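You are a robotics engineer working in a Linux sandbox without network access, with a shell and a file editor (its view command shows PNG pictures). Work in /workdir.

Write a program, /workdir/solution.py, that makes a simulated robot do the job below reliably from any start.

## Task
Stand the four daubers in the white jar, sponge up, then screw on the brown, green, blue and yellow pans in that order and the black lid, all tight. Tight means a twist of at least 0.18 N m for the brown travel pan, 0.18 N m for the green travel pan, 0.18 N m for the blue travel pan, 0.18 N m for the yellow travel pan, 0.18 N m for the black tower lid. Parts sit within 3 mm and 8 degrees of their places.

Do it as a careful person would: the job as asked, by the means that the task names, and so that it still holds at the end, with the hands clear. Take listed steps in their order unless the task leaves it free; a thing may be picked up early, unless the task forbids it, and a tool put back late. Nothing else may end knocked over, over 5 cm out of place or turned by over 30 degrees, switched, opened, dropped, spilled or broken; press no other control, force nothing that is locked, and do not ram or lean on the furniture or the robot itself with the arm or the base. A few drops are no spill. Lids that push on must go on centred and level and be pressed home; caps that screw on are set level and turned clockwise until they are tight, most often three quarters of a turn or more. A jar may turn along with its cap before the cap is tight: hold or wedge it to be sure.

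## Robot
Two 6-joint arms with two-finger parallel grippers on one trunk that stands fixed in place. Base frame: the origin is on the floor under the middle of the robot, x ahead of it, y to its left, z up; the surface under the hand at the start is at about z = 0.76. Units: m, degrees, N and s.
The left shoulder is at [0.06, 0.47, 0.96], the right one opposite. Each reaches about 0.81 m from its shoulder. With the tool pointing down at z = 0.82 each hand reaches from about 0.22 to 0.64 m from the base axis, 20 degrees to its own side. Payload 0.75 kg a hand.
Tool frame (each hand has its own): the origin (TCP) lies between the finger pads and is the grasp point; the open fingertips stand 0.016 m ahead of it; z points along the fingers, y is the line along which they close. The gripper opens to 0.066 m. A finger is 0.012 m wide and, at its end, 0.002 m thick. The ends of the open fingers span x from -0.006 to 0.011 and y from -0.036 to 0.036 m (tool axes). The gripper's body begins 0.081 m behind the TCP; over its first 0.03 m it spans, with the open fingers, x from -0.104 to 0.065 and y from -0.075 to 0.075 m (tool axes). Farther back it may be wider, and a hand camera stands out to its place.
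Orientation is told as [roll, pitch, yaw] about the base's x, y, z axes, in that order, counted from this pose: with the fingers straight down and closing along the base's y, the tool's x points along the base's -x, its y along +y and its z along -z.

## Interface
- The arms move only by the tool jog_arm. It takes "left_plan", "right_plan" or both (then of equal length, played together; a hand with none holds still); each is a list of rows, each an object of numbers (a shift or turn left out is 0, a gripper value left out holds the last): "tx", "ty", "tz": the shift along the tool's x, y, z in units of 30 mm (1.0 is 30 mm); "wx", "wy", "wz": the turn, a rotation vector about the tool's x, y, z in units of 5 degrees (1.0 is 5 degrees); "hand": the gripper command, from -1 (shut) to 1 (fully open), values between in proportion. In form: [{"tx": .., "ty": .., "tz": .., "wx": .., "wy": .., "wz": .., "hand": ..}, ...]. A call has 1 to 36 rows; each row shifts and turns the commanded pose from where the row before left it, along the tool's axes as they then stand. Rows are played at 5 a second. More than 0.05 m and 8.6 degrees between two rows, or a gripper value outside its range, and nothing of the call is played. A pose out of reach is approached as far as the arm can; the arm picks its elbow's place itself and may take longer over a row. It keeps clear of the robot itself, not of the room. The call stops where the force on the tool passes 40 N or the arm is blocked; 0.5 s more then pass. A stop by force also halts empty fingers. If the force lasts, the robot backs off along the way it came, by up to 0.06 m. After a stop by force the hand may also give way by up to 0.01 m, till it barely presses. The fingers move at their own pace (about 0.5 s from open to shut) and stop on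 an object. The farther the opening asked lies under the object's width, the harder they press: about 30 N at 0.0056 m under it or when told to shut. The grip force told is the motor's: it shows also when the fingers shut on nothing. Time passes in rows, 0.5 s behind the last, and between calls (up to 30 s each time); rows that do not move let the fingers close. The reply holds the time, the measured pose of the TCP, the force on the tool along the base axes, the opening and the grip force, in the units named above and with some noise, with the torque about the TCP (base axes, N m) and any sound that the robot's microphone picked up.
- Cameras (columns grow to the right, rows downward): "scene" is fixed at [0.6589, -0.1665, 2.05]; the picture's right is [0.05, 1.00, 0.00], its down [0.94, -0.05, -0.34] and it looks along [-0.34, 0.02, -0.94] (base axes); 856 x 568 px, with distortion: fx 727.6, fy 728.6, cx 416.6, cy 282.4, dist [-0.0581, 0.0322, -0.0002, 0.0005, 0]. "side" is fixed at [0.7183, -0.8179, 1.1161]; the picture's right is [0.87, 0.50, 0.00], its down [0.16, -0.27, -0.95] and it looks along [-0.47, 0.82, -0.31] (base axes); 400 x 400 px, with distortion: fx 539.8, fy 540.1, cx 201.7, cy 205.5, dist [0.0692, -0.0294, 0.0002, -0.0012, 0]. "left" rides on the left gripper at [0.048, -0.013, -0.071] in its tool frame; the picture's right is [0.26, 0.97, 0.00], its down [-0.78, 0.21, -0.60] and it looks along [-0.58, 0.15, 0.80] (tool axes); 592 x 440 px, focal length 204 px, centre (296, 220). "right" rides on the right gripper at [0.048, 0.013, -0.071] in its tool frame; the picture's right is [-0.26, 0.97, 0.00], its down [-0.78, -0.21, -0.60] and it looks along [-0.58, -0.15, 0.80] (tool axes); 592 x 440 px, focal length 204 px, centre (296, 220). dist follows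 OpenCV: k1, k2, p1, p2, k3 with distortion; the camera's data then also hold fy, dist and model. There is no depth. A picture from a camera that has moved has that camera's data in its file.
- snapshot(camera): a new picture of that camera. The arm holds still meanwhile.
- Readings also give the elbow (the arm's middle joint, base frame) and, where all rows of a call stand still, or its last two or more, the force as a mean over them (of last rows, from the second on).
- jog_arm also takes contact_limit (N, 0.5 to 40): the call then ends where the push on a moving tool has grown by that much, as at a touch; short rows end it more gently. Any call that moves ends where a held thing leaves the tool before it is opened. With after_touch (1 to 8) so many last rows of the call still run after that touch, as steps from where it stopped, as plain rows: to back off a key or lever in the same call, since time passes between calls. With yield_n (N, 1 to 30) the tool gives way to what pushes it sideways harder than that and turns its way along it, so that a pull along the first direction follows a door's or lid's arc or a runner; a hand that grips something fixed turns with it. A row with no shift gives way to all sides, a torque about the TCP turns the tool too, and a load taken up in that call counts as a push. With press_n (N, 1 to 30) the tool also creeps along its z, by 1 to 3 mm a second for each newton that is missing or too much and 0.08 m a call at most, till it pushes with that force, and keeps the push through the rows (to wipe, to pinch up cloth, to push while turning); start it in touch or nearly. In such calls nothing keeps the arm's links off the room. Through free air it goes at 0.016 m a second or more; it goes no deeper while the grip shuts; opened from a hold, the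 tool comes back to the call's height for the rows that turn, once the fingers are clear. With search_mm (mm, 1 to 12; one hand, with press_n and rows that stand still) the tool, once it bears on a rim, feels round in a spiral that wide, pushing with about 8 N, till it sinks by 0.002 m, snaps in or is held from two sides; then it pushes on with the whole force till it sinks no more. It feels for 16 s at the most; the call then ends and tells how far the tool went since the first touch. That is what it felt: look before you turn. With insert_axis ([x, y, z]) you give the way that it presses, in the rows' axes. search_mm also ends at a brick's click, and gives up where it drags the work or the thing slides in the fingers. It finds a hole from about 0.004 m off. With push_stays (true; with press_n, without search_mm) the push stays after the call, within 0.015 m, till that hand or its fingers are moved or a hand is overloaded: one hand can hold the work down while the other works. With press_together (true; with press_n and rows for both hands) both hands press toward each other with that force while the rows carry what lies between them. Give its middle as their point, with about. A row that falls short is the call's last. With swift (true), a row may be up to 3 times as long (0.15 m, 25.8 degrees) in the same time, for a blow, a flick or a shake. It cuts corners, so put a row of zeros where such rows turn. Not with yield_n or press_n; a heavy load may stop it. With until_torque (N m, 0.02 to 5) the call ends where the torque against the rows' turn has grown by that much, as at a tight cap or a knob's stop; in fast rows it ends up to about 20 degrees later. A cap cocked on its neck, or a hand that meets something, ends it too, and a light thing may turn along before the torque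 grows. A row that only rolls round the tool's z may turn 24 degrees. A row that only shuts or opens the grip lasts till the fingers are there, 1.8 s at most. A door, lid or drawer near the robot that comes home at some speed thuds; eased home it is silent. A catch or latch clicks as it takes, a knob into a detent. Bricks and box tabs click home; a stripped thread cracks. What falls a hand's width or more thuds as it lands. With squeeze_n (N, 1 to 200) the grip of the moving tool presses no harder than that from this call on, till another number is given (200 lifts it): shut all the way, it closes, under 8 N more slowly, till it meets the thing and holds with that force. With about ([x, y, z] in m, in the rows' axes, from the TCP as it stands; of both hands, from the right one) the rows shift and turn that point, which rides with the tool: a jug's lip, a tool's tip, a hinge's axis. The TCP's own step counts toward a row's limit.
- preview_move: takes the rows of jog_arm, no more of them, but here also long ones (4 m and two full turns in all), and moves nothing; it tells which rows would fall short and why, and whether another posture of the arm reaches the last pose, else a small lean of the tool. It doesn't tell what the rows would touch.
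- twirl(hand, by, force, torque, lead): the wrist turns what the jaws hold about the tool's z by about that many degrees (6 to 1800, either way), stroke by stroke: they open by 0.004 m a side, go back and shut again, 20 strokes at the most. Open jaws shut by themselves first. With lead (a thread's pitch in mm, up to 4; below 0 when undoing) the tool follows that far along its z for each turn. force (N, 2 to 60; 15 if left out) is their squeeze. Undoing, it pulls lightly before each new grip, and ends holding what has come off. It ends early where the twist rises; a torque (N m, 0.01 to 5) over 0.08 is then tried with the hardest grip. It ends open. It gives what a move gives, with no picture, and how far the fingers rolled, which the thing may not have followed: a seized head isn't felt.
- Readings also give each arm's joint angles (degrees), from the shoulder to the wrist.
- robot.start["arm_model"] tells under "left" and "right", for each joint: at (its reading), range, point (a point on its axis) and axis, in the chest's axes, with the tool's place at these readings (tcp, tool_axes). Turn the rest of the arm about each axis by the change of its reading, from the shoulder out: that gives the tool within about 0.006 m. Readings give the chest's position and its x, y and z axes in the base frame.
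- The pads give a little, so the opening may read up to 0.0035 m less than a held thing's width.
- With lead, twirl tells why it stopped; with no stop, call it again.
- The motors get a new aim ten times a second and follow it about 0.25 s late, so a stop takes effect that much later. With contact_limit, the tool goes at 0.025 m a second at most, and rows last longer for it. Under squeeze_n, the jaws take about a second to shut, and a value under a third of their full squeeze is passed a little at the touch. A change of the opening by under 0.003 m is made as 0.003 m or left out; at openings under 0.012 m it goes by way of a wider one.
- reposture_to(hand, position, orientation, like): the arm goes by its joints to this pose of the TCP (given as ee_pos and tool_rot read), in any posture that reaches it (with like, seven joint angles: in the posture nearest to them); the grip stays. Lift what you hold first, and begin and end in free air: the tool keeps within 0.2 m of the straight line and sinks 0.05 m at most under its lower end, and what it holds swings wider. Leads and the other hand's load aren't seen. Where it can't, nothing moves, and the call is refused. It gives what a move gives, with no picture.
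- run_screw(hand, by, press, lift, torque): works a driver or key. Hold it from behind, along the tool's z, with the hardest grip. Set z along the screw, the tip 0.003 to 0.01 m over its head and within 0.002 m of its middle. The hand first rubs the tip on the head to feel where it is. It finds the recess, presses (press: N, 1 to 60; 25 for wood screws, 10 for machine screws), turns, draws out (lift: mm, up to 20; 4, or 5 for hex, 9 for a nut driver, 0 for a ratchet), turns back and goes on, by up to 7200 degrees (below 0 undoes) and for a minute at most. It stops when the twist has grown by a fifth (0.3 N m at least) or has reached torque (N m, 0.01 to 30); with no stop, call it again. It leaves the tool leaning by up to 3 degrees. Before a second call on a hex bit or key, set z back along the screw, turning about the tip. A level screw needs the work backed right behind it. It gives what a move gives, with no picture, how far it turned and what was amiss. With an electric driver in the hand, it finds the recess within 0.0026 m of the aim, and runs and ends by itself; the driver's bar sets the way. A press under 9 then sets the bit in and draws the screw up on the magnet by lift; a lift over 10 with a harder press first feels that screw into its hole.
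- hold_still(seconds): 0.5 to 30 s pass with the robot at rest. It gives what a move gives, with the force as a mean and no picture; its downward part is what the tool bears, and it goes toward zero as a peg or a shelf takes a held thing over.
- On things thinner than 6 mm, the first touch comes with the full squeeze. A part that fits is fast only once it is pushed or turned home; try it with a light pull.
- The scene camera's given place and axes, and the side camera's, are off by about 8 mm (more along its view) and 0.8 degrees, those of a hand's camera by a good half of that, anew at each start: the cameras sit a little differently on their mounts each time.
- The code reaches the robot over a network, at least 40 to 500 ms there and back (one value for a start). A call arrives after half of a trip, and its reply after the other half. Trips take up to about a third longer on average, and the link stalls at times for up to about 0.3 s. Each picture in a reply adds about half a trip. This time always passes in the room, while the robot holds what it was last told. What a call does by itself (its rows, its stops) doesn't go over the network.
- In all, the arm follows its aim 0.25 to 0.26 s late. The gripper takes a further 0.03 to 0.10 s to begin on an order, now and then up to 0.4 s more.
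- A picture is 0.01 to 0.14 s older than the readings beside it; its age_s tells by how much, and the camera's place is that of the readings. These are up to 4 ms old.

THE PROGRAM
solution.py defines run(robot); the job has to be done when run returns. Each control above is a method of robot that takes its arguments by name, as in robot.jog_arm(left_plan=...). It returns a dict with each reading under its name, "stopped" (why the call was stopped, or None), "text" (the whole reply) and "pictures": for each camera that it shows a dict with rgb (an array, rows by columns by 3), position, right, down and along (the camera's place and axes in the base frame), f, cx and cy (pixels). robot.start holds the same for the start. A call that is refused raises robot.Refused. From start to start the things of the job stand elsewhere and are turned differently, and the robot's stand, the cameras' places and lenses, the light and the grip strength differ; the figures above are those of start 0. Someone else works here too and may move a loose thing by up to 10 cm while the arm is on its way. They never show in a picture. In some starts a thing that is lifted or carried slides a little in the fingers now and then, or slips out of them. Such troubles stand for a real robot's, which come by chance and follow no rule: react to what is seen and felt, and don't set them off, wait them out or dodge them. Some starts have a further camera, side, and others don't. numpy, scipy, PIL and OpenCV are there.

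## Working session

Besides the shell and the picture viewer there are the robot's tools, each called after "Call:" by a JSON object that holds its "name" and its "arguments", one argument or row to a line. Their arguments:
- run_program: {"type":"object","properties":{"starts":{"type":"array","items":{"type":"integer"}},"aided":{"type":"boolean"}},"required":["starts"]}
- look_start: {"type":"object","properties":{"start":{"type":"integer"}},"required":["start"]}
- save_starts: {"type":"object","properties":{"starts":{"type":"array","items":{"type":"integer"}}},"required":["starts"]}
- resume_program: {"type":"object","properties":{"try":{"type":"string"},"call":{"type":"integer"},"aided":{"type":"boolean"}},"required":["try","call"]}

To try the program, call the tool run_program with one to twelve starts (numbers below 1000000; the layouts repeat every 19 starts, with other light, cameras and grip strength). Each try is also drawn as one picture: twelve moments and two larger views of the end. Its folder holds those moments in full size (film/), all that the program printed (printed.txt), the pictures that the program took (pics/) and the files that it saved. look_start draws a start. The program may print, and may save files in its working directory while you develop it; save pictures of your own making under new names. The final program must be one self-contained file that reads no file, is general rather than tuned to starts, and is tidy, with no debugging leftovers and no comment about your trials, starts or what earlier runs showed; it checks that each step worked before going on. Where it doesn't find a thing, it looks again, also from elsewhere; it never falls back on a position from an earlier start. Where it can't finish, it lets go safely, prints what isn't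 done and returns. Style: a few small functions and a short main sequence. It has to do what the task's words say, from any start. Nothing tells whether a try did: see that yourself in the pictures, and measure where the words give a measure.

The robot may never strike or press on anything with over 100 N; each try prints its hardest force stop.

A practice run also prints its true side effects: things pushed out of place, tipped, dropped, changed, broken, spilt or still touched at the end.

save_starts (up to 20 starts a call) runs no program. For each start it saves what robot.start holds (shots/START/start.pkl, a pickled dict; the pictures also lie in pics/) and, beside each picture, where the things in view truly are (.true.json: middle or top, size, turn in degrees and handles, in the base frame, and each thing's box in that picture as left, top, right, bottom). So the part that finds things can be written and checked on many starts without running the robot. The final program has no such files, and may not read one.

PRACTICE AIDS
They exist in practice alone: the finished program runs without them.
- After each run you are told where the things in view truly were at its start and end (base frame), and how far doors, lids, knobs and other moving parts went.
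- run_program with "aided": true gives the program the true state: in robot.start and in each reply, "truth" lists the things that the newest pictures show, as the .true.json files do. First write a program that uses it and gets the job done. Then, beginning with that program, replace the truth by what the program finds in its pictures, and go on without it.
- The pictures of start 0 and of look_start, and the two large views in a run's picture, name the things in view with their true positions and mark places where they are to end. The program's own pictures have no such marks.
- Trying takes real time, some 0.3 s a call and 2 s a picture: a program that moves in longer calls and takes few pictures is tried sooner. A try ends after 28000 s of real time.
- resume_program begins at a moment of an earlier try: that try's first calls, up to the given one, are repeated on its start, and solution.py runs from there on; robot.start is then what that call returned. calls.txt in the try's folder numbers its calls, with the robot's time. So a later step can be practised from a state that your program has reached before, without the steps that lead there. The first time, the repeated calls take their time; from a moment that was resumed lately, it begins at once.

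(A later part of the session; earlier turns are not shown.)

```bash
cd /workdir; cat dev/p5_plan.py; cat dev/p6_handle.py
```

```text
from p4_find import *

# ---------------------------------------------------------------- grips and ways that keep clear of things

ROLL_AXIS = 0.003
HOVER = 0.055
# For each kind: the height on its axis at which it is gripped, and the opening with which the fingers come.
GRIPS = {"jar": (0.014, 0.066), "dauber": (0.0185, 0.026), "cap": (0.0095, 0.066)}
Grip = collections.namedtuple("Grip", "along opening lean")


def box(low, high, step=0.012):
    sides = [np.linspace(a, b, int((b - a) / step) + 2) for a, b in zip(low, high)]
    return np.stack(np.meshgrid(*sides), -1).reshape(-1, 3)


HAND_BODY = np.vstack([
    box([-0.022, -0.075, -0.1], [0.028, 0.075, -0.07]), box([0.04, -0.026, -0.087], [0.065, 0.026, -0.062]),
    box([-0.022, -0.025, -0.2], [0.028, 0.025, -0.1], 0.025),
    box([-0.021, -0.021, -0.023], [0.021, 0.021, 0]) @ turn([0, np.radians(25), 0]).T + [-0.0825, 0, -0.105]])
FINGER_BODY = np.array([(x, y, z) for z, back, front, thick in (
    (16, -4, 10, 3), (10, -6, 11, 5), (4, -8, 12, 8), (-8, -11, 14, 13), (-25, -17, 18, 18), (-45, -20, 25, 25))
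    for x in np.linspace(back, front, 4) for y in (0, thick)]) / 1000
# The robot keeps this box round its hand off the platform that carries the arms.
HAND_GUARD, PLATFORM_FRONT, PLATFORM_TOP = box([-0.043, -0.075, -0.13], [0.047, 0.075, -0.05], 0.03), 0.159, 0.85


def pointing(place, azimuth, lean=0.0):
    """The tool's pose with its fingers down and then leaned toward the azimuth."""
    return frame(yaw(azimuth) @ turn([0, -np.radians(lean), 0]) @ DOWNWARD, place)


def raised(pose, rise):
    return upright(UP * rise) @ pose


def grip_pose(pose, grip, azimuth):
    """Where the tool is when it holds a part that has this pose."""
    return pose @ pointing(UP * grip.along, azimuth, grip.lean) @ upright([-ROLL_AXIS, 0, -0.012])


def fingers(opening):
    one = FINGER_BODY + [0, opening / 2, 0]
    return np.vstack([one, one * [1, -1, 1]])


def shell(part):
    """Points round the foot and the top of a part."""
    ring = circle(radius(part.kind), 30)
    return carry(part.pose, np.vstack([ring - UP * part.level, ring + UP * height(part.kind)]))


def gap_to(points, parts):
    """The least distance from these points to the parts, each taken as upright columns."""
    gap = 1.0
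    for part in parts:
        top = shell(part)[:, 2].max()
        for middle in np.linspace(part.foot, part.top, 1 if part.tilt < 3 else 3):
            aside = np.hypot(*(points - middle)[:, :2].T) - radius(part.kind)
            gap = min(gap, np.maximum(aside, points[:, 2] - top).min())
    return gap


def clearance(arm, tool, opening, parts):
    """How far the hand stays from the parts, the board and the robot's platform."""
    body = carry(tool, HAND_BODY)
    guard = carry(inverse(arm.base) @ tool, np.vstack([HAND_GUARD, HAND_BODY]))
    front = PLATFORM_FRONT + 0.03 * norm(tool[:2, 2])
    off_platform = np.maximum(guard[:, 0] - front, guard[:, 2] - PLATFORM_TOP).min()
    off_board = np.maximum(body[:, 2], (np.abs(body[:, :2]) - BOARD_HALF).max(1)).min()
    return min(gap_to(np.vstack([body, carry(tool, fingers(opening))]), parts), off_platform, off_board,
               body[:, 2].min() + BOARD_THICK)


def best_azimuth(arm, part, grip, others, spare):
    """The best way round to have this grip on the part, within reach and clear of the others; or None."""
    ranked = []
    for azimuth in range(0, 360, 10):
        tool = grip_pose(part.pose, grip, azimuth)
        if tool[2, 2] > -0.5 or abs(tool[2, 1]) > 0.4 or arm.spare_reach(tool) < spare:
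            continue
        gap = clearance(arm, tool, grip.opening, others)
        untried = all(norm(change_between(failed, tool) * np.repeat([2, 60], 3)) > 1 for failed in arm.failed_grips)
        if gap > 0.003 and untried:
            tips_and_sight = carry(tool, [[0, grip.opening / 2, 0], [0, -grip.opening / 2, 0], [-0.06, 0, 0]])
            outside = sum(norm(beyond_board(point)) for point in tips_and_sight)
            backward = tool[:2, 0] @ unit((tool[:3, 3] - arm.shoulder)[:2])
            ranked.append((3 * backward + 100 * outside + 30 * abs(tool[2, 1]) - 1000 * min(gap, 0.012), azimuth, tool))
    for _, azimuth, tool in sorted(ranked, key=lambda r: r[0]):
        if all(arm.posture(raised(tool, rise)) is not None for rise in (0, HOVER + 0.015)):
            return azimuth
    return None


def grip_for(part, lean=0.0):
    along, opening = GRIPS.get(part.kind, GRIPS["cap"])
    return Grip(0.012 if part.tilt > 45 else along, opening, lean)


def travel(arm, goal, parts, within=0.012):
    """Take the hand and its load to the goal, passing over all the parts."""
    start, end = arm.pose, arm.posture(goal)
    if end is None:
        raise Trouble("a pose is out of the %s arm's reach" % arm.side)
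    if norm((goal - start)[:2, 3]) > 0.012 or norm(change_between(start, goal)[:3]) > 0.1:
        points = np.vstack([HAND_BODY, fingers(arm.opening)] + ([shell(arm.load)] if arm.load else []))
        hang = max(-(points @ arm.model(angles, arm.errors)[2, :3]).min() for angles in np.linspace(arm.angles, end, 9))
        level = hang + max([0.0] + [part.top[2] for part in parts]) + 0.012
        if start[2, 3] < level - 0.003:
            arm.move(raised(start, level - start[2, 3]), 0.005)
        if goal[2, 3] < level - 0.003:
            arm.move(raised(goal, level - goal[2, 3]))
    arm.move(goal, within)


def lower(arm, goal):
    """Go down to the goal, or till the load bears on something."""
    stalls = 0
    while stalls < 2 and arm.pose[2, 3] > goal[2, 3] + 0.0015:
        before = arm.pose[2, 3]
        step = min(before - goal[2, 3], 0.008)
        arm.follow(arm.route(raised(goal, before - goal[2, 3] - step), 0.004))
        stalls = stalls + 1 if before - arm.pose[2, 3] < 0.3 * step else 0


def heading(arm, place):
    way = place - arm.shoulder
    return np.degrees(np.arctan2(way[1], way[0]))
from p5_plan import *

# ---------------------------------------------------------------- getting ready, and looking over the table

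CAPS = ["brown", "green", "blue", "yellow", "lid"]
FIRST_LEVEL, TIER = 0.0292, 0.014
LEANS = (0, 12, 24, 36)
Move = collections.namedtuple("Move", "arm part grip azimuth goal tool")


class Job:
    """The arms, what is done so far, and where the parts were last seen."""

    def __init__(self, robot):
        self.robot, self.left, self.right = robot, Arm(robot, "left"), Arm(robot, "right")
        self.scene_pose, self.tower, self.loose = None, None, []
        self.daubers_in, self.caps_tight, self.retries = 0, 0, 0

    def others(self, part=None):
        return [other for other in self.loose + [self.tower] if other is not None and other is not part]

    def replace(self, old, new):
        if old is self.tower:
            self.tower = new
        else:
            self.loose = [part for part in self.loose if part is not old] + ([new] if new else [])
        return new


def cap_level(index):
    return FIRST_LEVEL + index * TIER


def park(arm, parts):
    """Take the arm out of the scene camera's view, and open its hand."""
    goal = arm.base @ pointing([0.24, arm.sign * 0.44, 1.03], 0)
    if norm((goal - arm.pose)[:3, 3]) > 0.05:
        if arm.pose[2, 3] < 0.12:
            arm.move(raised(arm.pose, min(0.03, 0.12 - arm.pose[2, 3])))
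        travel(arm, goal, parts, 0.03)
    if arm.opening < 0.06:
        arm.grip(0.066)


def park_both(job):
    for arm in (job.right, job.left):
        park(arm, job.others())


def scene_view(job):
    park_both(job)
    view = View(job.robot.snapshot(camera="scene")["pictures"]["scene"])
    if job.scene_pose is not None:
        view.pose = job.scene_pose
    return view


def calibrate(arm):
    """Find the hand camera's mount and the arm's errors from looks at the board."""
    taken = []
    for x, y, z, azimuth in [(-0.06, 0.17, 0.15, 30), (-0.03, 0.19, 0.12, 75), (-0.05, 0.2, 0.12, 10),
                             (-0.06, 0.12, 0.13, 50), (0, 0.21, 0.17, 100), (-0.07, 0.16, 0.19, 0)]:
        goal = pointing([x, arm.sign * y, z], -arm.sign * azimuth)
        if arm.posture(goal) is None:
            continue
        arm.move(goal)
        taken.append((arm.snapshot(), arm.angles))
        mount = fit_mount([view for view, _ in taken], arm.side, arm.opening) if len(taken) > 2 else None
        if mount is None:
            continue
        arm.mount, now = mount, arm.angles
        for view, arm.angles in taken:
            arm.place_view(view)
            if fit_board(view):
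                arm.learn(view)
        arm.angles = now
        say("calibrated", arm.side, len(taken), len(arm.looks), (mount - MOUNTS[arm.side])[:3, 3] * 1000, np.degrees(arm.errors[:9]), arm.errors[9:] * 1000)  #dbg
        if len(arm.looks) > 1:
            return
    raise Trouble("the %s hand's camera could not be calibrated" % arm.side)


def get_ready(job):
    view = scene_view(job)
    board = find_board(view)
    if board is None:
        raise Trouble("the board was not found")
    for arm in (job.left, job.right):
        if len(arm.looks) < 2:
            arm.base = inverse(board)
            calibrate(arm)
            park(arm, [])
    job.scene_pose = view.pose


def sweep(job):
    """Views of the board and its surroundings from the hands."""
    for arm in (job.right, job.left):
        for x, y in ((-0.1, 0.24), (0.03, 0.24), (0.03, 0.08), (-0.1, 0.08)):
            goal = pointing([x, arm.sign * y, 0.18], 0)
            if arm.posture(goal) is not None:
                travel(arm, goal, job.others())
                yield arm.look()
        park(arm, job.others())


def pick_out(wanted, views):
    """The wanted parts, each given by its kind and level, as far as the views show them."""
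    found, missing = [], collections.Counter(wanted)
    for view in views:
        for kind, level in +missing:
            for part in find_parts(kind, view, level):
                if missing[kind, level] and all(
                        norm((part.top - other.top)[:2]) > max(radius(other.kind), 0.012) for other in found):
                    found.append(part)
                    missing[kind, level] -= 1
        if not +missing:
            break
    return found


def survey(job, closely):
    """Find the tower and the loose parts. If the tower's tight top is hidden, the next cap is on it already."""
    caps = [(kind, 0.0) for kind in CAPS[job.caps_tight:]]
    top = (CAPS[job.caps_tight - 1], cap_level(job.caps_tight - 1)) if job.caps_tight else ("jar", 0.0)
    scene = [scene_view(job)]
    views = itertools.chain(sweep(job), scene) if closely else itertools.chain(scene, sweep(job))
    found = pick_out(caps + [top] + [("dauber", 0.0)] * (4 - job.daubers_in), views)
    job.loose = [part for part in found if part.kind != top[0]]
    towers = [part for part in found if part.kind == top[0]]
    if not towers and caps and job.daubers_in == 4:
        job.loose = [part for part in found if part.kind != caps[0][0]]
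        towers = pick_out([(caps[0][0], cap_level(job.caps_tight))], scene)
    say("survey", *["%s%s%s" % (p.kind[:3], (p.foot[:2] * 1000).round().astype(int), "t%d" % p.tilt if p.tilt > 3 else "") for p in towers + job.loose])  #dbg
    park_both(job)
    if not towers:
        raise Trouble("the jar was not found")
    job.tower = towers[0]


# ---------------------------------------------------------------- taking parts and putting them down

def seen_again(view, part):
    """The part as this view shows it, near where it was."""
    near = [other for other in find_parts(part.kind, view, part.level)
            if norm((other.top - part.top)[:2]) < (0.025 if part.kind == "dauber" else 0.12)]
    same = still_there(view, part) if part.kind == "dauber" or not near else None
    if not near and not same:
        raise Trouble("the %s is not where it was" % part.kind)
    seen = max(near[:1] + ([same] if same else []), key=lambda other: fit_resting(part.kind, view, other.pose)[1])
    say("   seen", part.kind, sh(seen.pose), "moved", (seen.pose - part.pose)[:3, 3] * 1000)  #dbg
    return seen


def sits_well(arm, view):
    """Measure the load's place in the fingers anew; tells whether it has stayed where it was."""
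    load, expected = arm.load, arm.pose @ arm.load.pose
    if load.kind == "dauber":
        pose, quality = fit_part("sponge", view, expected, HELD, (8, 5, 3, 2))
    else:
        pose, quality = fit_part(load.kind, view, expected, SLID, (8, 5, 3))
        for _ in range(6):
            before, (pose, quality) = pose, fit_part(load.kind, view, pose, HELD)
            if norm((pose - before)[:3, 2]) < 0.02:
                break
    say("   load", arm.robot.pics, sh(inverse(arm.pose) @ pose), "was", sh(load.pose), "q %.2f" % quality)  #dbg
    if quality < (0.38 if load.kind == "dauber" else 0.5):
        return False
    arm.load = load.at(inverse(arm.pose) @ pose)
    return norm((pose - expected)[:3, 3]) < 0.004


def look_with_load(arm):
    view = arm.look()
    if not sits_well(arm, view):
        raise Trouble("the %s has slipped in the fingers" % arm.load.kind)
    return view


def holds(arm, kind):
    return abs(arm.opening - 2 * radius(kind) + 0.0015) < 0.003


def take(job, arm, part, grip, azimuth):
    """Look at the part from above the grip and lift it. If it lies otherwise or is gripped badly, it stays."""
    if abs(arm.opening - grip.opening) > 0.003:
        arm.grip(grip.opening)
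    tool = grip_pose(part.pose, grip, azimuth)
    try:
        travel(arm, raised(tool, HOVER), job.others())
        seen = job.replace(part, seen_again(arm.look(), part))
        if norm((seen.pose - part.pose)[:3, 3]) > 0.007 or seen.pose[:3, 2] @ part.pose[:3, 2] < 0.995:
            return seen
        tool = grip_pose(seen.pose, grip, azimuth)
        arm.move(raised(tool, height(seen.kind) + 0.012 - grip.along), 0.0012)
        arm.move(raised(tool, 0.006), 0.005, 0.012)
        arm.move(tool, 0.001, 0.012)
    except Trouble:
        arm.failed_grips.append(tool)
        raise
    arm.grip(0, squeeze_n=15 if seen.kind == "dauber" else 200)
    say("   grip", arm.opening, arm.reply[arm.side + "_gripper_force"], arm.miss(tool) * 1000)  #dbg
    if not holds(arm, seen.kind) or abs(arm.miss(tool)[2]) > 0.0028:
        arm.grip(grip.opening, squeeze_n=200)
        arm.move(raised(arm.pose, 0.03), 0.008, 0.012)
        say("   bad grip")  #dbg
        return seen
    in_hand = inverse(arm.pose) @ seen.pose
    in_hand[1, 3] -= carry(in_hand, UP * grip.along)[1]
    arm.load, arm.release = seen.at(in_hand), grip.opening
    job.replace(seen, None)
    arm.move(raised(arm.pose, 0.02), 0.008, 0.012)
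    return seen


def tool_for(arm, pose, like):
    """The tool's pose, turned as little as may be from the given one, at which its load has this pose."""
    axis = like[:3, :3] @ arm.load.pose[:3, 2]
    rotation = turn(np.cross(axis, pose[:3, 2])) @ like[:3, :3]
    return frame(rotation, pose[:3, 3] - rotation @ arm.load.pose[:3, 3])


def let_go(arm):
    arm.grip(arm.release, squeeze_n=200)
    arm.load = None
    arm.move(raised(arm.pose, 0.03), 0.008, 0.012)


def put_down(job, arm, goal, like, depth=0.001):
    """Set the load down with the goal's pose, or up to so much deeper, the tool being about as given.

    If it bears on something too soon, it is lifted again and the spot counts as taken by a thing of the jar's size.
    """
    travel(arm, raised(like, 0.03), job.others(), 0.004)
    sits_well(arm, arm.look())
    tool = tool_for(arm, goal.pose, like)
    lower(arm, raised(tool, -depth))
    say("   down %.1f" % (1000 * (arm.pose - tool)[2, 3]))  #dbg
    if (arm.pose - tool)[2, 3] > 0.008:
        job.loose.append(Part("jar", upright(at_height(goal.foot[:2], 0)), 0.0))
        arm.move(raised(arm.pose, 0.02), 0.008, 0.012)
        raise Trouble("something is in the way under the %s" % goal.kind)
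    let_go(arm)
    if job.tower is None:
        job.tower = goal
    else:
        job.loose.append(goal)


def free_spots(job, part, cost):
    """The spots on the board with room for the part and a finite cost, the cheapest and roomiest first."""
    spots = at_height(lattice(np.arange(-0.075, 0.076, 0.015), np.arange(-0.225, 0.226, 0.015)), 0)
    gaps = np.array([gap_to(spot[None], job.others(part)) for spot in spots]) - radius(part.kind)
    costs = np.array([cost(spot) + 0.2 * norm(spot - part.foot) for spot in spots]) - 2 * np.minimum(gaps, 0.045)
    return [spots[i] for i in np.argsort(costs) if gaps[i] > 0.012 and np.isfinite(costs[i])]


def builder_cost(job, spot):
    """How awkward a spot is for the right hand to work at from straight above."""
    away, ahead = norm((spot - job.right.shoulder)[:2]), carry(inverse(job.right.base), spot)[0]
    return np.inf if away > 0.57 or ahead < 0.27 else 3 * (max(away - 0.49, 0) + max(0.31 - ahead, 0))


def upright_grip(job, part, others):
    """The azimuth at which the right hand can take the part along its axis, or None."""
    return None if part.tilt > 45 else best_azimuth(job.right, part, grip_for(part), others, 0.045)


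def can_go_on(job, part, others, halfway):
    """Whether the right hand can take the part along its axis, stand it up if it lies, or fetch it from halfway."""
    if part.tilt < 45 and not halfway:
        return upright_grip(job, part, others) is not None
    leans = (45, -45) if part.tilt > 45 else LEANS
    return any(best_azimuth(job.right, part, grip_for(part, lean), others, 0.06) is not None for lean in leans)


def plan_move(job, part, cost, halfway=False):
    """A way to bring the part to a free spot, or None. A lying part is stood up, or else laid down elsewhere."""
    others, spots = job.others(part), free_spots(job, part, cost)
    groups = [(45, -45), (90, -90)] if part.tilt > 45 else [LEANS]
    for leans, spare in itertools.product(groups, (0.075, 0.025)):
        for lean, arm in itertools.product(leans, (job.left,) if halfway else (job.right, job.left)):
            grip, flat = grip_for(part, lean), abs(lean) == 90
            azimuth = best_azimuth(arm, part, grip, others, spare)
            rests = [lying(degrees) for degrees in range(0, 360, 45)] if flat else [np.eye(3)]
            for spot, rest in itertools.product(spots, rests) if azimuth is not None else ():
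                goal = part.at(frame(rest, spot + UP * (radius(part.kind) if flat else part.level)))
                there = best_azimuth(arm, goal, grip, others, spare)
                if there is not None and can_go_on(job, goal, others, halfway):
                    return Move(arm, part, grip, azimuth, goal, grip_pose(goal.pose, grip, there))
    return None


def plan_room(job, part, cost):
    """A way to clear away a loose part that keeps this one from being moved, or None."""
    nearest = sorted(job.others(part), key=lambda other: norm(other.foot - part.foot))
    for count in (1, 2):
        for gone in itertools.combinations([other for other in nearest if other is not job.tower], count):
            cleared = copy.copy(job)
            for other in gone:
                cleared.replace(other, None)
            later = plan_move(cleared, part, cost)
            move = later and plan_move(job, gone[0], lambda spot: builder_cost(job, spot) if min(
                norm(spot - part.foot), norm(spot - later.goal.foot)) > 0.075 else np.inf)
            if move:
                return move
    return None


def plan_halfway(job, part):
    """A way for the left hand to bring the part nearer to the right one, or None."""
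    def away(spot):
        return norm(spot - job.right.shoulder)

    return plan_move(job, part, lambda spot: away(spot) if away(spot) < away(part.foot) - 0.03 else np.inf, True)


def move_part(job, part, cost):
    """Bring the part to a cheap spot, or move what is in the way, or bring it halfway; gives it as it is then."""
    move = plan_move(job, part, cost) or plan_room(job, part, cost) or plan_halfway(job, part)
    if move is None:
        job.left.failed_grips, job.right.failed_grips = [], []
        raise Trouble("there is no way to move the %s" % part.kind)
    say("move", move.part.kind, move.arm.side, move.grip, move.azimuth, "to", move.goal.foot * 1000)  #dbg
    park(job.left if move.arm is job.right else job.right, job.others())
    moved = take(job, move.arm, move.part, move.grip, move.azimuth)
    if move.arm.load:
        put_down(job, move.arm, move.goal, move.tool)
        moved = move.goal
    return moved if move.part is part else part


def fetch(job, kind):
    """Get a part of this kind into the right hand, held along its axis."""
    parts = [part for part in job.loose if part.kind == kind]
    if not parts:
        raise Trouble("no loose %s was found" % kind)
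    part = min(parts, key=lambda p: (upright_grip(job, p, job.others(p)) is None, norm(p.foot - job.tower.foot)))
    for _ in range(8):
        azimuth = upright_grip(job, part, job.others(part))
        if azimuth is None:
            part = move_part(job, part, lambda spot: builder_cost(job, spot))
        else:
            park(job.left, job.others())
            part = take(job, job.right, part, grip_for(part), azimuth)
            if job.right.load:
                return
    raise Trouble("the %s could not be taken" % kind)
```

```bash
cd /workdir; cat dev/p7_job.py; ls runs/050_start215 runs/050_start215/pics | head -80; cat dev/t56.py dev/t39.py
```

```text
from p6_handle import *
import contextlib

# ---------------------------------------------------------------- a place to build the tower

HOLD_HEIGHT, HOLD_LEVEL = 0.012, 0.092


def holder_azimuth(job, spot):
    return heading(job.left, spot) - 30


def holder_pose(job, place, back):
    """The left hand reaching from the side for the jar's axis at this place, or so far back from there."""
    return pointing(place, holder_azimuth(job, place), 85) @ upright([-ROLL_AXIS, 0, -0.007 - back])


def site_cost(job, spot, limit):
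    """How awkward a spot is for the right hand to build at while the left one holds."""
    cost = builder_cost(job, spot)
    if not np.isfinite(cost) or (np.abs(spot[:2]) > BOARD_HALF - 0.032).any():
        return np.inf
    spare = job.left.spare_reach(holder_pose(job, at_height(spot[:2], HOLD_LEVEL), 0))
    cost += 3 * max(0.09 - spare, 0)
    return cost if cost < limit else np.inf


def well_placed(job):
    spot = job.tower.foot
    return np.isfinite(site_cost(job, spot, 0.105)) and gap_to(spot[None], job.loose) > radius("jar") + 0.008


def builder_azimuth(job):
    """The way that the right hand faces over the tower; after a trouble it tries another."""
    return heading(job.right, job.tower.foot) - 20 * (job.retries % 3)


def viewpoint(job):
    """The right hand's pose at which its camera is straight above the tower."""
    azimuth = builder_azimuth(job)
    return pointing(job.tower.top + yaw(azimuth)[:, 0] * 0.045 + UP * 0.062, azimuth)


def view_tower(job):
    """Find the tower anew with the right hand's camera."""
    arm = job.right
    for _ in range(3):
        before = job.tower
        travel(arm, viewpoint(job), job.others())
        view = look_with_load(arm) if arm.load else arm.look()
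        job.tower = seen_again(view, before)
        if norm(job.tower.foot - before.foot) < 0.012:
            return view
        if not well_placed(job):
            break
    raise Trouble("the jar has been moved")


# ---------------------------------------------------------------- the daubers

JAR_FLOOR, DIVIDER_TOP, SLOT_RADIUS = 0.0048, 0.0256, 0.0134


def empty_slots(job):
    """The directions from the jar's middle to its empty compartments."""
    view = view_tower(job)
    angle, clear = divider_angle(view, job.tower.pose)
    if clear < 0.1:
        raise Trouble("the jar's compartments cannot be made out")
    ways = [yaw(angle + 45 + 90 * i)[:, 0] for i in range(4)]
    patch = at_height(lattice(*[np.linspace(-0.003, 0.003, 5)] * 2), JAR_FLOOR + height("dauber"))
    rim = circle(0.0232, 10) + UP * height("jar")

    def brightness(points):
        return np.median(view.sample(view.project(carry(job.tower.pose, points)))[:, 1])

    say("   slots", angle, "%.2f" % clear, [int(100 * brightness(patch + SLOT_RADIUS * way) / brightness(rim)) for way in ways])  #dbg
    empty = [way for way in ways if brightness(patch + SLOT_RADIUS * way) < 0.45 * brightness(rim)]
    job.daubers_in = 4 - len(empty)
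    return empty


def lower_into(job, way):
    """Lower the held dauber into the compartment that lies this way; tells whether it got past the divider."""
    arm, like = job.right, pointing(job.tower.foot, builder_azimuth(job))

    def tool(out, level):
        return tool_for(arm, upright(job.tower.foot + out * way + UP * level), like)

    arm.move(tool(SLOT_RADIUS - 0.002, 0.041), 0.0015, 0.012)
    look_with_load(arm)
    arm.move(tool(SLOT_RADIUS - 0.0015, 0.034), 0.0015, 0.012)
    arm.move(tool(SLOT_RADIUS + 0.001, DIVIDER_TOP + 0.005), 0.001, 0.012)
    lower(arm, tool(SLOT_RADIUS + 0.001, height("jar") + 0.001 - (arm.load.pose[2, 3] - 0.016)))
    say("   in", (carry(arm.pose, arm.load.foot) - job.tower.foot - SLOT_RADIUS * way) * 1000)  #dbg
    look_with_load(arm)
    return carry(arm.pose, arm.load.foot)[2] < DIVIDER_TOP - 0.0018


def stand_dauber(job):
    """Stand one more dauber in the jar."""
    arm = job.right
    if all(part.kind != "dauber" for part in job.loose) and not empty_slots(job):
        return
    fetch(job, "dauber")
    empty = empty_slots(job)
    if not empty:
        raise Trouble("the jar is full")
    farthest = max(empty, key=lambda way: way @ yaw(builder_azimuth(job))[:, 0])
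    for _ in range(4):
        if lower_into(job, farthest):
            break
        arm.move(raised(arm.pose, 0.025), 0.004, 0.012)
        view_tower(job)
    else:
        raise Trouble("a dauber does not go into the jar")
    arm.release = 0.021
    let_go(arm)
    if len(empty_slots(job)) >= len(empty):
        raise Trouble("a dauber is not in the jar")


# ---------------------------------------------------------------- the pans and the lid

PRESS, WIND_UP, RUN_DOWN, TIGHT = 4, 155, 270, 0.5


def twist(arm, degrees, **options):
    """Turn the load clockwise about its own axis; gives the torque that this takes at the end."""
    count = int(np.ceil(abs(degrees) / 7))
    arm.jog([{"wz": degrees / count / 5}] * count + [{}, {}], about=[*arm.load.pose[:2, 3].tolist(), 0], **options)
    return arm.reply["right_moment"][2]


def press_on(job):
    """Set the held cap level on the tower's neck and press it lightly. On the jar's thin rim it feels its way."""
    arm = job.right
    seat = upright(job.tower.foot + UP * cap_level(job.caps_tight))
    like = pointing(seat[:3, 3], builder_azimuth(job) + WIND_UP)
    for rise, within in ((0.017, 0.002), (0.009, 0.0012)):
        arm.move(raised(tool_for(arm, seat, like), rise), within, 0.02)
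        look_with_load(arm)
    arm.move(raised(tool_for(arm, seat, like), 0.008), 0.0008, 0.012)
    a = carry(arm.pose, arm.load.foot) - seat[:3, 3]  #dbg
    arm.load = arm.load._replace(level=cap_level(job.caps_tight))
    arm.follow(arm.route(raised(tool_for(arm, seat, like), 0.001), 0.003))
    b = carry(arm.pose, arm.load.foot) - job.tower.foot  #dbg
    if job.tower.kind == "jar" and carry(arm.pose, arm.load.foot)[2] > 0.003:
        arm.jog([{}] * 4, press_n=PRESS, search_mm=3)
        say("   search", (carry(arm.pose, arm.load.foot) - job.tower.foot) * 1000, arm.reply["text"].split("\n")[-1][-60:])  #dbg
    else:
        arm.jog([{}] * 8, press_n=PRESS, push_stays=True)
    say("   SEAT", arm.load.kind, a * 1000, b * 1000, (carry(arm.pose, arm.load.foot) - job.tower.foot) * 1000, "az %.0f" % heading(arm, job.tower.foot))  #dbg


def is_down(arm):
    """Whether the held cap is low enough to be round the neck rather than on top of it."""
    look_with_load(arm)
    say("   gap %.1f" % (1000 * carry(arm.pose, arm.load.foot)[2]), sh(arm.pose @ arm.load.pose))  #dbg
    return abs(carry(arm.pose, arm.load.foot)[2]) < 0.003


def came_along(job):
    """Lift the cap and look where the tower stood; tells whether the tower hangs on the cap."""
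    arm = job.right
    arm.move(raised(arm.pose, 0.02), 0.004, 0.012)
    travel(arm, viewpoint(job), job.loose)
    view = look_with_load(arm)
    return not (find_parts(job.tower.kind, view, job.tower.level) or still_there(view, job.tower))


def caught(job):
    """Whether the cap is on the start of the thread. In doubt it is lifted, and set back if the tower hangs on it."""
    if is_down(job.right):
        return True
    if not came_along(job):
        return False
    press_on(job)
    return True


def set_cap(job):
    """Get the next cap onto the tower's thread and run it down; gives the tower's spot."""
    arm = job.right
    fetch(job, CAPS[job.caps_tight])
    for _ in range(5):
        view_tower(job)
        if norm(arm.load.pose[:2, 2]) > 0.09:
            raise Trouble("the %s is held askew" % arm.load.kind)
        press_on(job)
        if caught(job):
            twist(arm, RUN_DOWN, press_n=PRESS, push_stays=True)
            if is_down(arm) or came_along(job):
                spot, job.tower = job.tower.foot, None
                return spot
        arm.load = arm.load._replace(level=0.0)
    raise Trouble("the %s does not go onto the neck" % arm.load.kind)


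def turn_against_holder(job):
    """With the jar in the left hand's grip, turn the top cap for one stroke; tells whether it became tight."""
    arm, holder = job.right, job.left
    holder.grip(0, squeeze_n=200)
    if not holds(holder, "jar"):
        raise Trouble("the left hand missed the jar")
    turned, stiff, torque = 0, 0, 0.0
    while torque < TIGHT and stiff < 22 and turned < 52:
        step = 5 if torque < 0.2 else 3 if torque < 0.3 else 1.25
        turned, torque = turned + step, twist(arm, step)
        stiff += step * (torque > 0.33)
        say(" %g:%.2f/%.2f" % (turned, torque, arm.reply["left_moment"][2]), end="")  #dbg
    say("")  #dbg
    holder.grip(0.066)
    tight = (torque >= TIGHT or stiff >= 22) and holds(arm, arm.load.kind)
    if tight:
        print("Tight: %s, turned with %.2f N m against %.2f N m in the holding hand."
              % (arm.load.kind, torque, -arm.reply["left_moment"][2]))
    return tight


def turn_tight(job, standing):
    """Hold the tower above where it stood and turn its top cap, stroke by stroke; tells whether it became tight."""
    arm, holder = job.right, job.left
    like = grip_pose(standing.pose, grip_for(standing), holder_azimuth(job, standing.foot) + 40)
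    for _ in range(13):
        arm.move(raised(tool_for(arm, standing.pose, like), HOLD_LEVEL - HOLD_HEIGHT), 0.003)
        look_with_load(arm)
        place = carry(arm.pose @ arm.load.pose, UP * (HOLD_HEIGHT - arm.load.level))
        if norm(holder.pose[:3, 3] - place) > 0.05:
            holder.move(holder_pose(job, place, 0.05), 0.003)
            holder.look()
        holder.move(holder_pose(job, place, 0), 0.002, 0.012)
        if turn_against_holder(job):
            return True
    return False


def sits_flush(job):
    """Whether the tower's top cap is level and at its proper height."""
    view = view_tower(job)
    pose, _ = fit_part(job.tower.kind, view, job.tower.pose, FREE)
    say("   tower", sh(pose), "level", job.tower.level * 1000)  #dbg
    return abs(pose[2, 3] - job.tower.level) <= 0.003 and job.tower.at(pose).tilt <= 7


def tighten(job, spot):
    """Lift the tower by its top cap, have the left hand hold the jar, turn the cap tight and set the tower back."""
    arm, holder = job.right, job.left
    standing = arm.load.at(upright(spot + UP * arm.load.level))
    travel(holder, holder_pose(job, spot + UP * HOLD_LEVEL, 0.13), job.others())
    holder.look()
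    arm.move(raised(arm.pose, 0.02), 0.008, 0.012)
    try:
        tight = turn_tight(job, standing)
    finally:
        if holder.opening < 0.06:
            holder.grip(0.066)
        holder.move(holder.pose @ upright([0, 0, -0.12]))
    put_down(job, arm, standing, grip_pose(standing.pose, grip_for(standing), holder_azimuth(job, spot) + 20))
    if not tight:
        raise Trouble("the %s does not get tight" % standing.kind)
    if not sits_flush(job):
        raise Trouble("the %s does not sit flush" % standing.kind)
    job.caps_tight += 1


def retake_cap(job):
    """Take the tower by a top cap that is on but not yet tight."""
    azimuth = upright_grip(job, job.tower, job.loose)
    if azimuth is None:
        raise Trouble("the tower cannot be gripped")
    tower = take(job, job.right, job.tower, grip_for(job.tower), azimuth)
    if not job.right.load:
        raise Trouble("the tower has been moved")
    return tower.foot


# ---------------------------------------------------------------- the job

def put_aside(job, arm):
    """Stand the load on a free spot nearby, if the hand reaches one; a dauber held level is laid there."""
    load = arm.load.at(arm.pose @ arm.load.pose)
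    rest = upright(UP * load.level)
    if load.tilt > 60:
        rest = frame(lying(np.degrees(np.arctan2(load.pose[1, 2], load.pose[0, 2]))), UP * radius(load.kind))
    for spot in free_spots(job, load, lambda spot: 0):
        goal = load.at(upright(spot) @ rest)
        like = tool_for(arm, goal.pose, arm.pose)
        if arm.posture(like) is not None and clearance(arm, like, arm.release, job.others()) > 0.003:
            put_down(job, arm, goal, like, load.level + 0.002)
            return


def recover(job):
    """Put down what a hand still holds, on a free spot or else right below, and let go."""
    for arm in (job.left, job.right):
        for _ in range(2):
            with contextlib.suppress(Trouble):
                if arm.load and arm.opening > 0.004:
                    put_aside(job, arm)
        with contextlib.suppress(Trouble):
            if arm.load and arm.opening > 0.004:
                lower(arm, raised(arm.pose, -carry(arm.pose, shell(arm.load))[:, 2].min()))
        with contextlib.suppress(Trouble):
            if arm.load or arm.opening < 0.06:
                let_go(arm)


def next_step(job):
    if not well_placed(job):
        move_part(job, job.tower, lambda spot: site_cost(job, spot, 0.08))
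    elif job.daubers_in < 4:
        stand_dauber(job)
    else:
        tighten(job, retake_cap(job) if job.tower.kind == CAPS[job.caps_tight] else set_cap(job))


def run(robot):
    from logrobot import Log; robot = Log(robot)  #dbg
    job, troubles = Job(robot), 0
    import os; os.path.exists('/workdir/dev/hook.py') and exec(open('/workdir/dev/hook.py').read(), globals())  #dbg
    for _ in range(60):
        try:
            if job.scene_pose is None:
                get_ready(job)
            survey(job, closely=job.retries % 3 == 2)
            if job.caps_tight == len(CAPS):
                print("The daubers are in the jar, and the pans and the lid are on and tight.")
                say("DONE troubles", troubles, "calls", robot.n)  #dbg
                return
            say("== step", job.daubers_in, job.caps_tight, "call", robot.n, "pic", robot.pics)  #dbg
            next_step(job)
            job.retries = 0
        except Trouble as trouble:
            print("Trouble:", trouble)
            say("TROUBLE", trouble, "at call", robot.n, "pic", robot.pics)  #dbg
            recover(job)
            troubles, job.retries = troubles + 1, job.retries + 1
            if troubles > 15:
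                break
            if troubles > 7 or job.retries > 3: break  #dbg
    with contextlib.suppress(Trouble):
        park_both(job)
    print("Not done: %d daubers are not in the jar; not on and tight: %s."
          % (4 - job.daubers_in, ", ".join(CAPS[job.caps_tight:])))
runs/050_start215:
calls.txt
film
film.png
pics
printed.txt
solution.py

runs/050_start215/pics:
000_left.json
000_left.png
000_right.json
000_right.png
000_scene.json
000_scene.png
000_side.json
000_side.png
004_scene.json
004_scene.png
008_left.json
008_left.png
012_left.json
012_left.png
015_left.json
015_left.png
020_right.json
020_right.png
024_right.json
024_right.png
028_right.json
028_right.png
030_scene.json
030_scene.png
033_right.json
033_right.png
037_right.json
037_right.png
040_right.json
040_right.png
044_right.json
044_right.png
049_left.json
049_left.png
052_left.json
052_left.png
056_left.json
056_left.png
059_left.json
059_left.png
066_left.json
066_left.png
081_left.json
081_left.png
097_right.json
097_right.png
115_right.json
115_right.png
122_right.json
122_right.png
135_right.json
135_right.png
141_right.json
141_right.png
145_scene.json
145_scene.png
148_right.json
148_right.png
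151_right.json
151_right.png
155_right.json
155_right.png
158_right.json
158_right.png
163_left.json
163_left.png
166_left.json
166_left.png
169_left.json
169_left.png
173_left.json
import sys,cv2,numpy as np,glob
from util import *
run=sys.argv[1]; ims=[]
for n in sys.argv[2:]:
    f=glob.glob('/workdir/runs/%s/pics/%03d_*.png'%(run,int(n)))[0]
    im=cv2.cvtColor(cv2.imread(f),cv2.COLOR_BGR2RGB); im=cv2.resize(im,(480,356)); im=np.clip(255*(im/255.)**.8,0,255).astype('u1'); cv2.putText(im,f.split('/')[-1],(3,14),0,.5,(255,255,0)); ims.append(im)
save('/tmp/a.png',montage(ims,min(3,len(ims))))
from show import *
def dbg(kind,view,level=0.):
    for score, top in spot_tops(view, kind, height(kind) + level, 8):
        reach = max(5, round(min(0.008, radius(kind) * 0.7) * view.f / norm(view.pose[:3, 3] - top)))
        fits = [fit_part(kind, view, pose, RESTING, sorted({reach, 5, 3, 2}, reverse=True)) for pose in resting_poses(kind, view, top, level)]
        print('  ',kind,'%.2f'%score,top*1e3,[(sh(p),'%.2f'%q) for p,q in fits],kind=='lid' and fits and lettered(view,fits[0][0]))
def col(view,P):
    pixels = view.project(at_height(lattice(np.arange(-0.1, 0.1, 0.007), np.arange(-0.25, 0.25, 0.007)), 0))
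    board = view.sample(pixels[view.shows(pixels)] if view.shows(pixels).sum() > 20 else pixels)
    grey = np.median(board[board.mean(1) >= np.percentile(board.mean(1), 35)], 0)
    c=view.sample(view.project(np.array(P))); r=np.log((c+8)/(grey+8))
    print('  grey',grey,c.tolist(),np.round(np.stack([r.mean(1),r[:,0]-r[:,1],r[:,2]-r[:,1]],1)*100).tolist())
if __name__=='__main__':
    V=looks('032_start12'); dbg('lid',V[89]); col(V[89],[[.101+d,.059,.0137] for d in (-.02,.02)]+[[.14,.059,-.006]])
    V=looks('032_start6'); dbg('dauber',V[9]); col(V[9],[[-.125,-.068,.006],[-.141,-.068,.006]])
```

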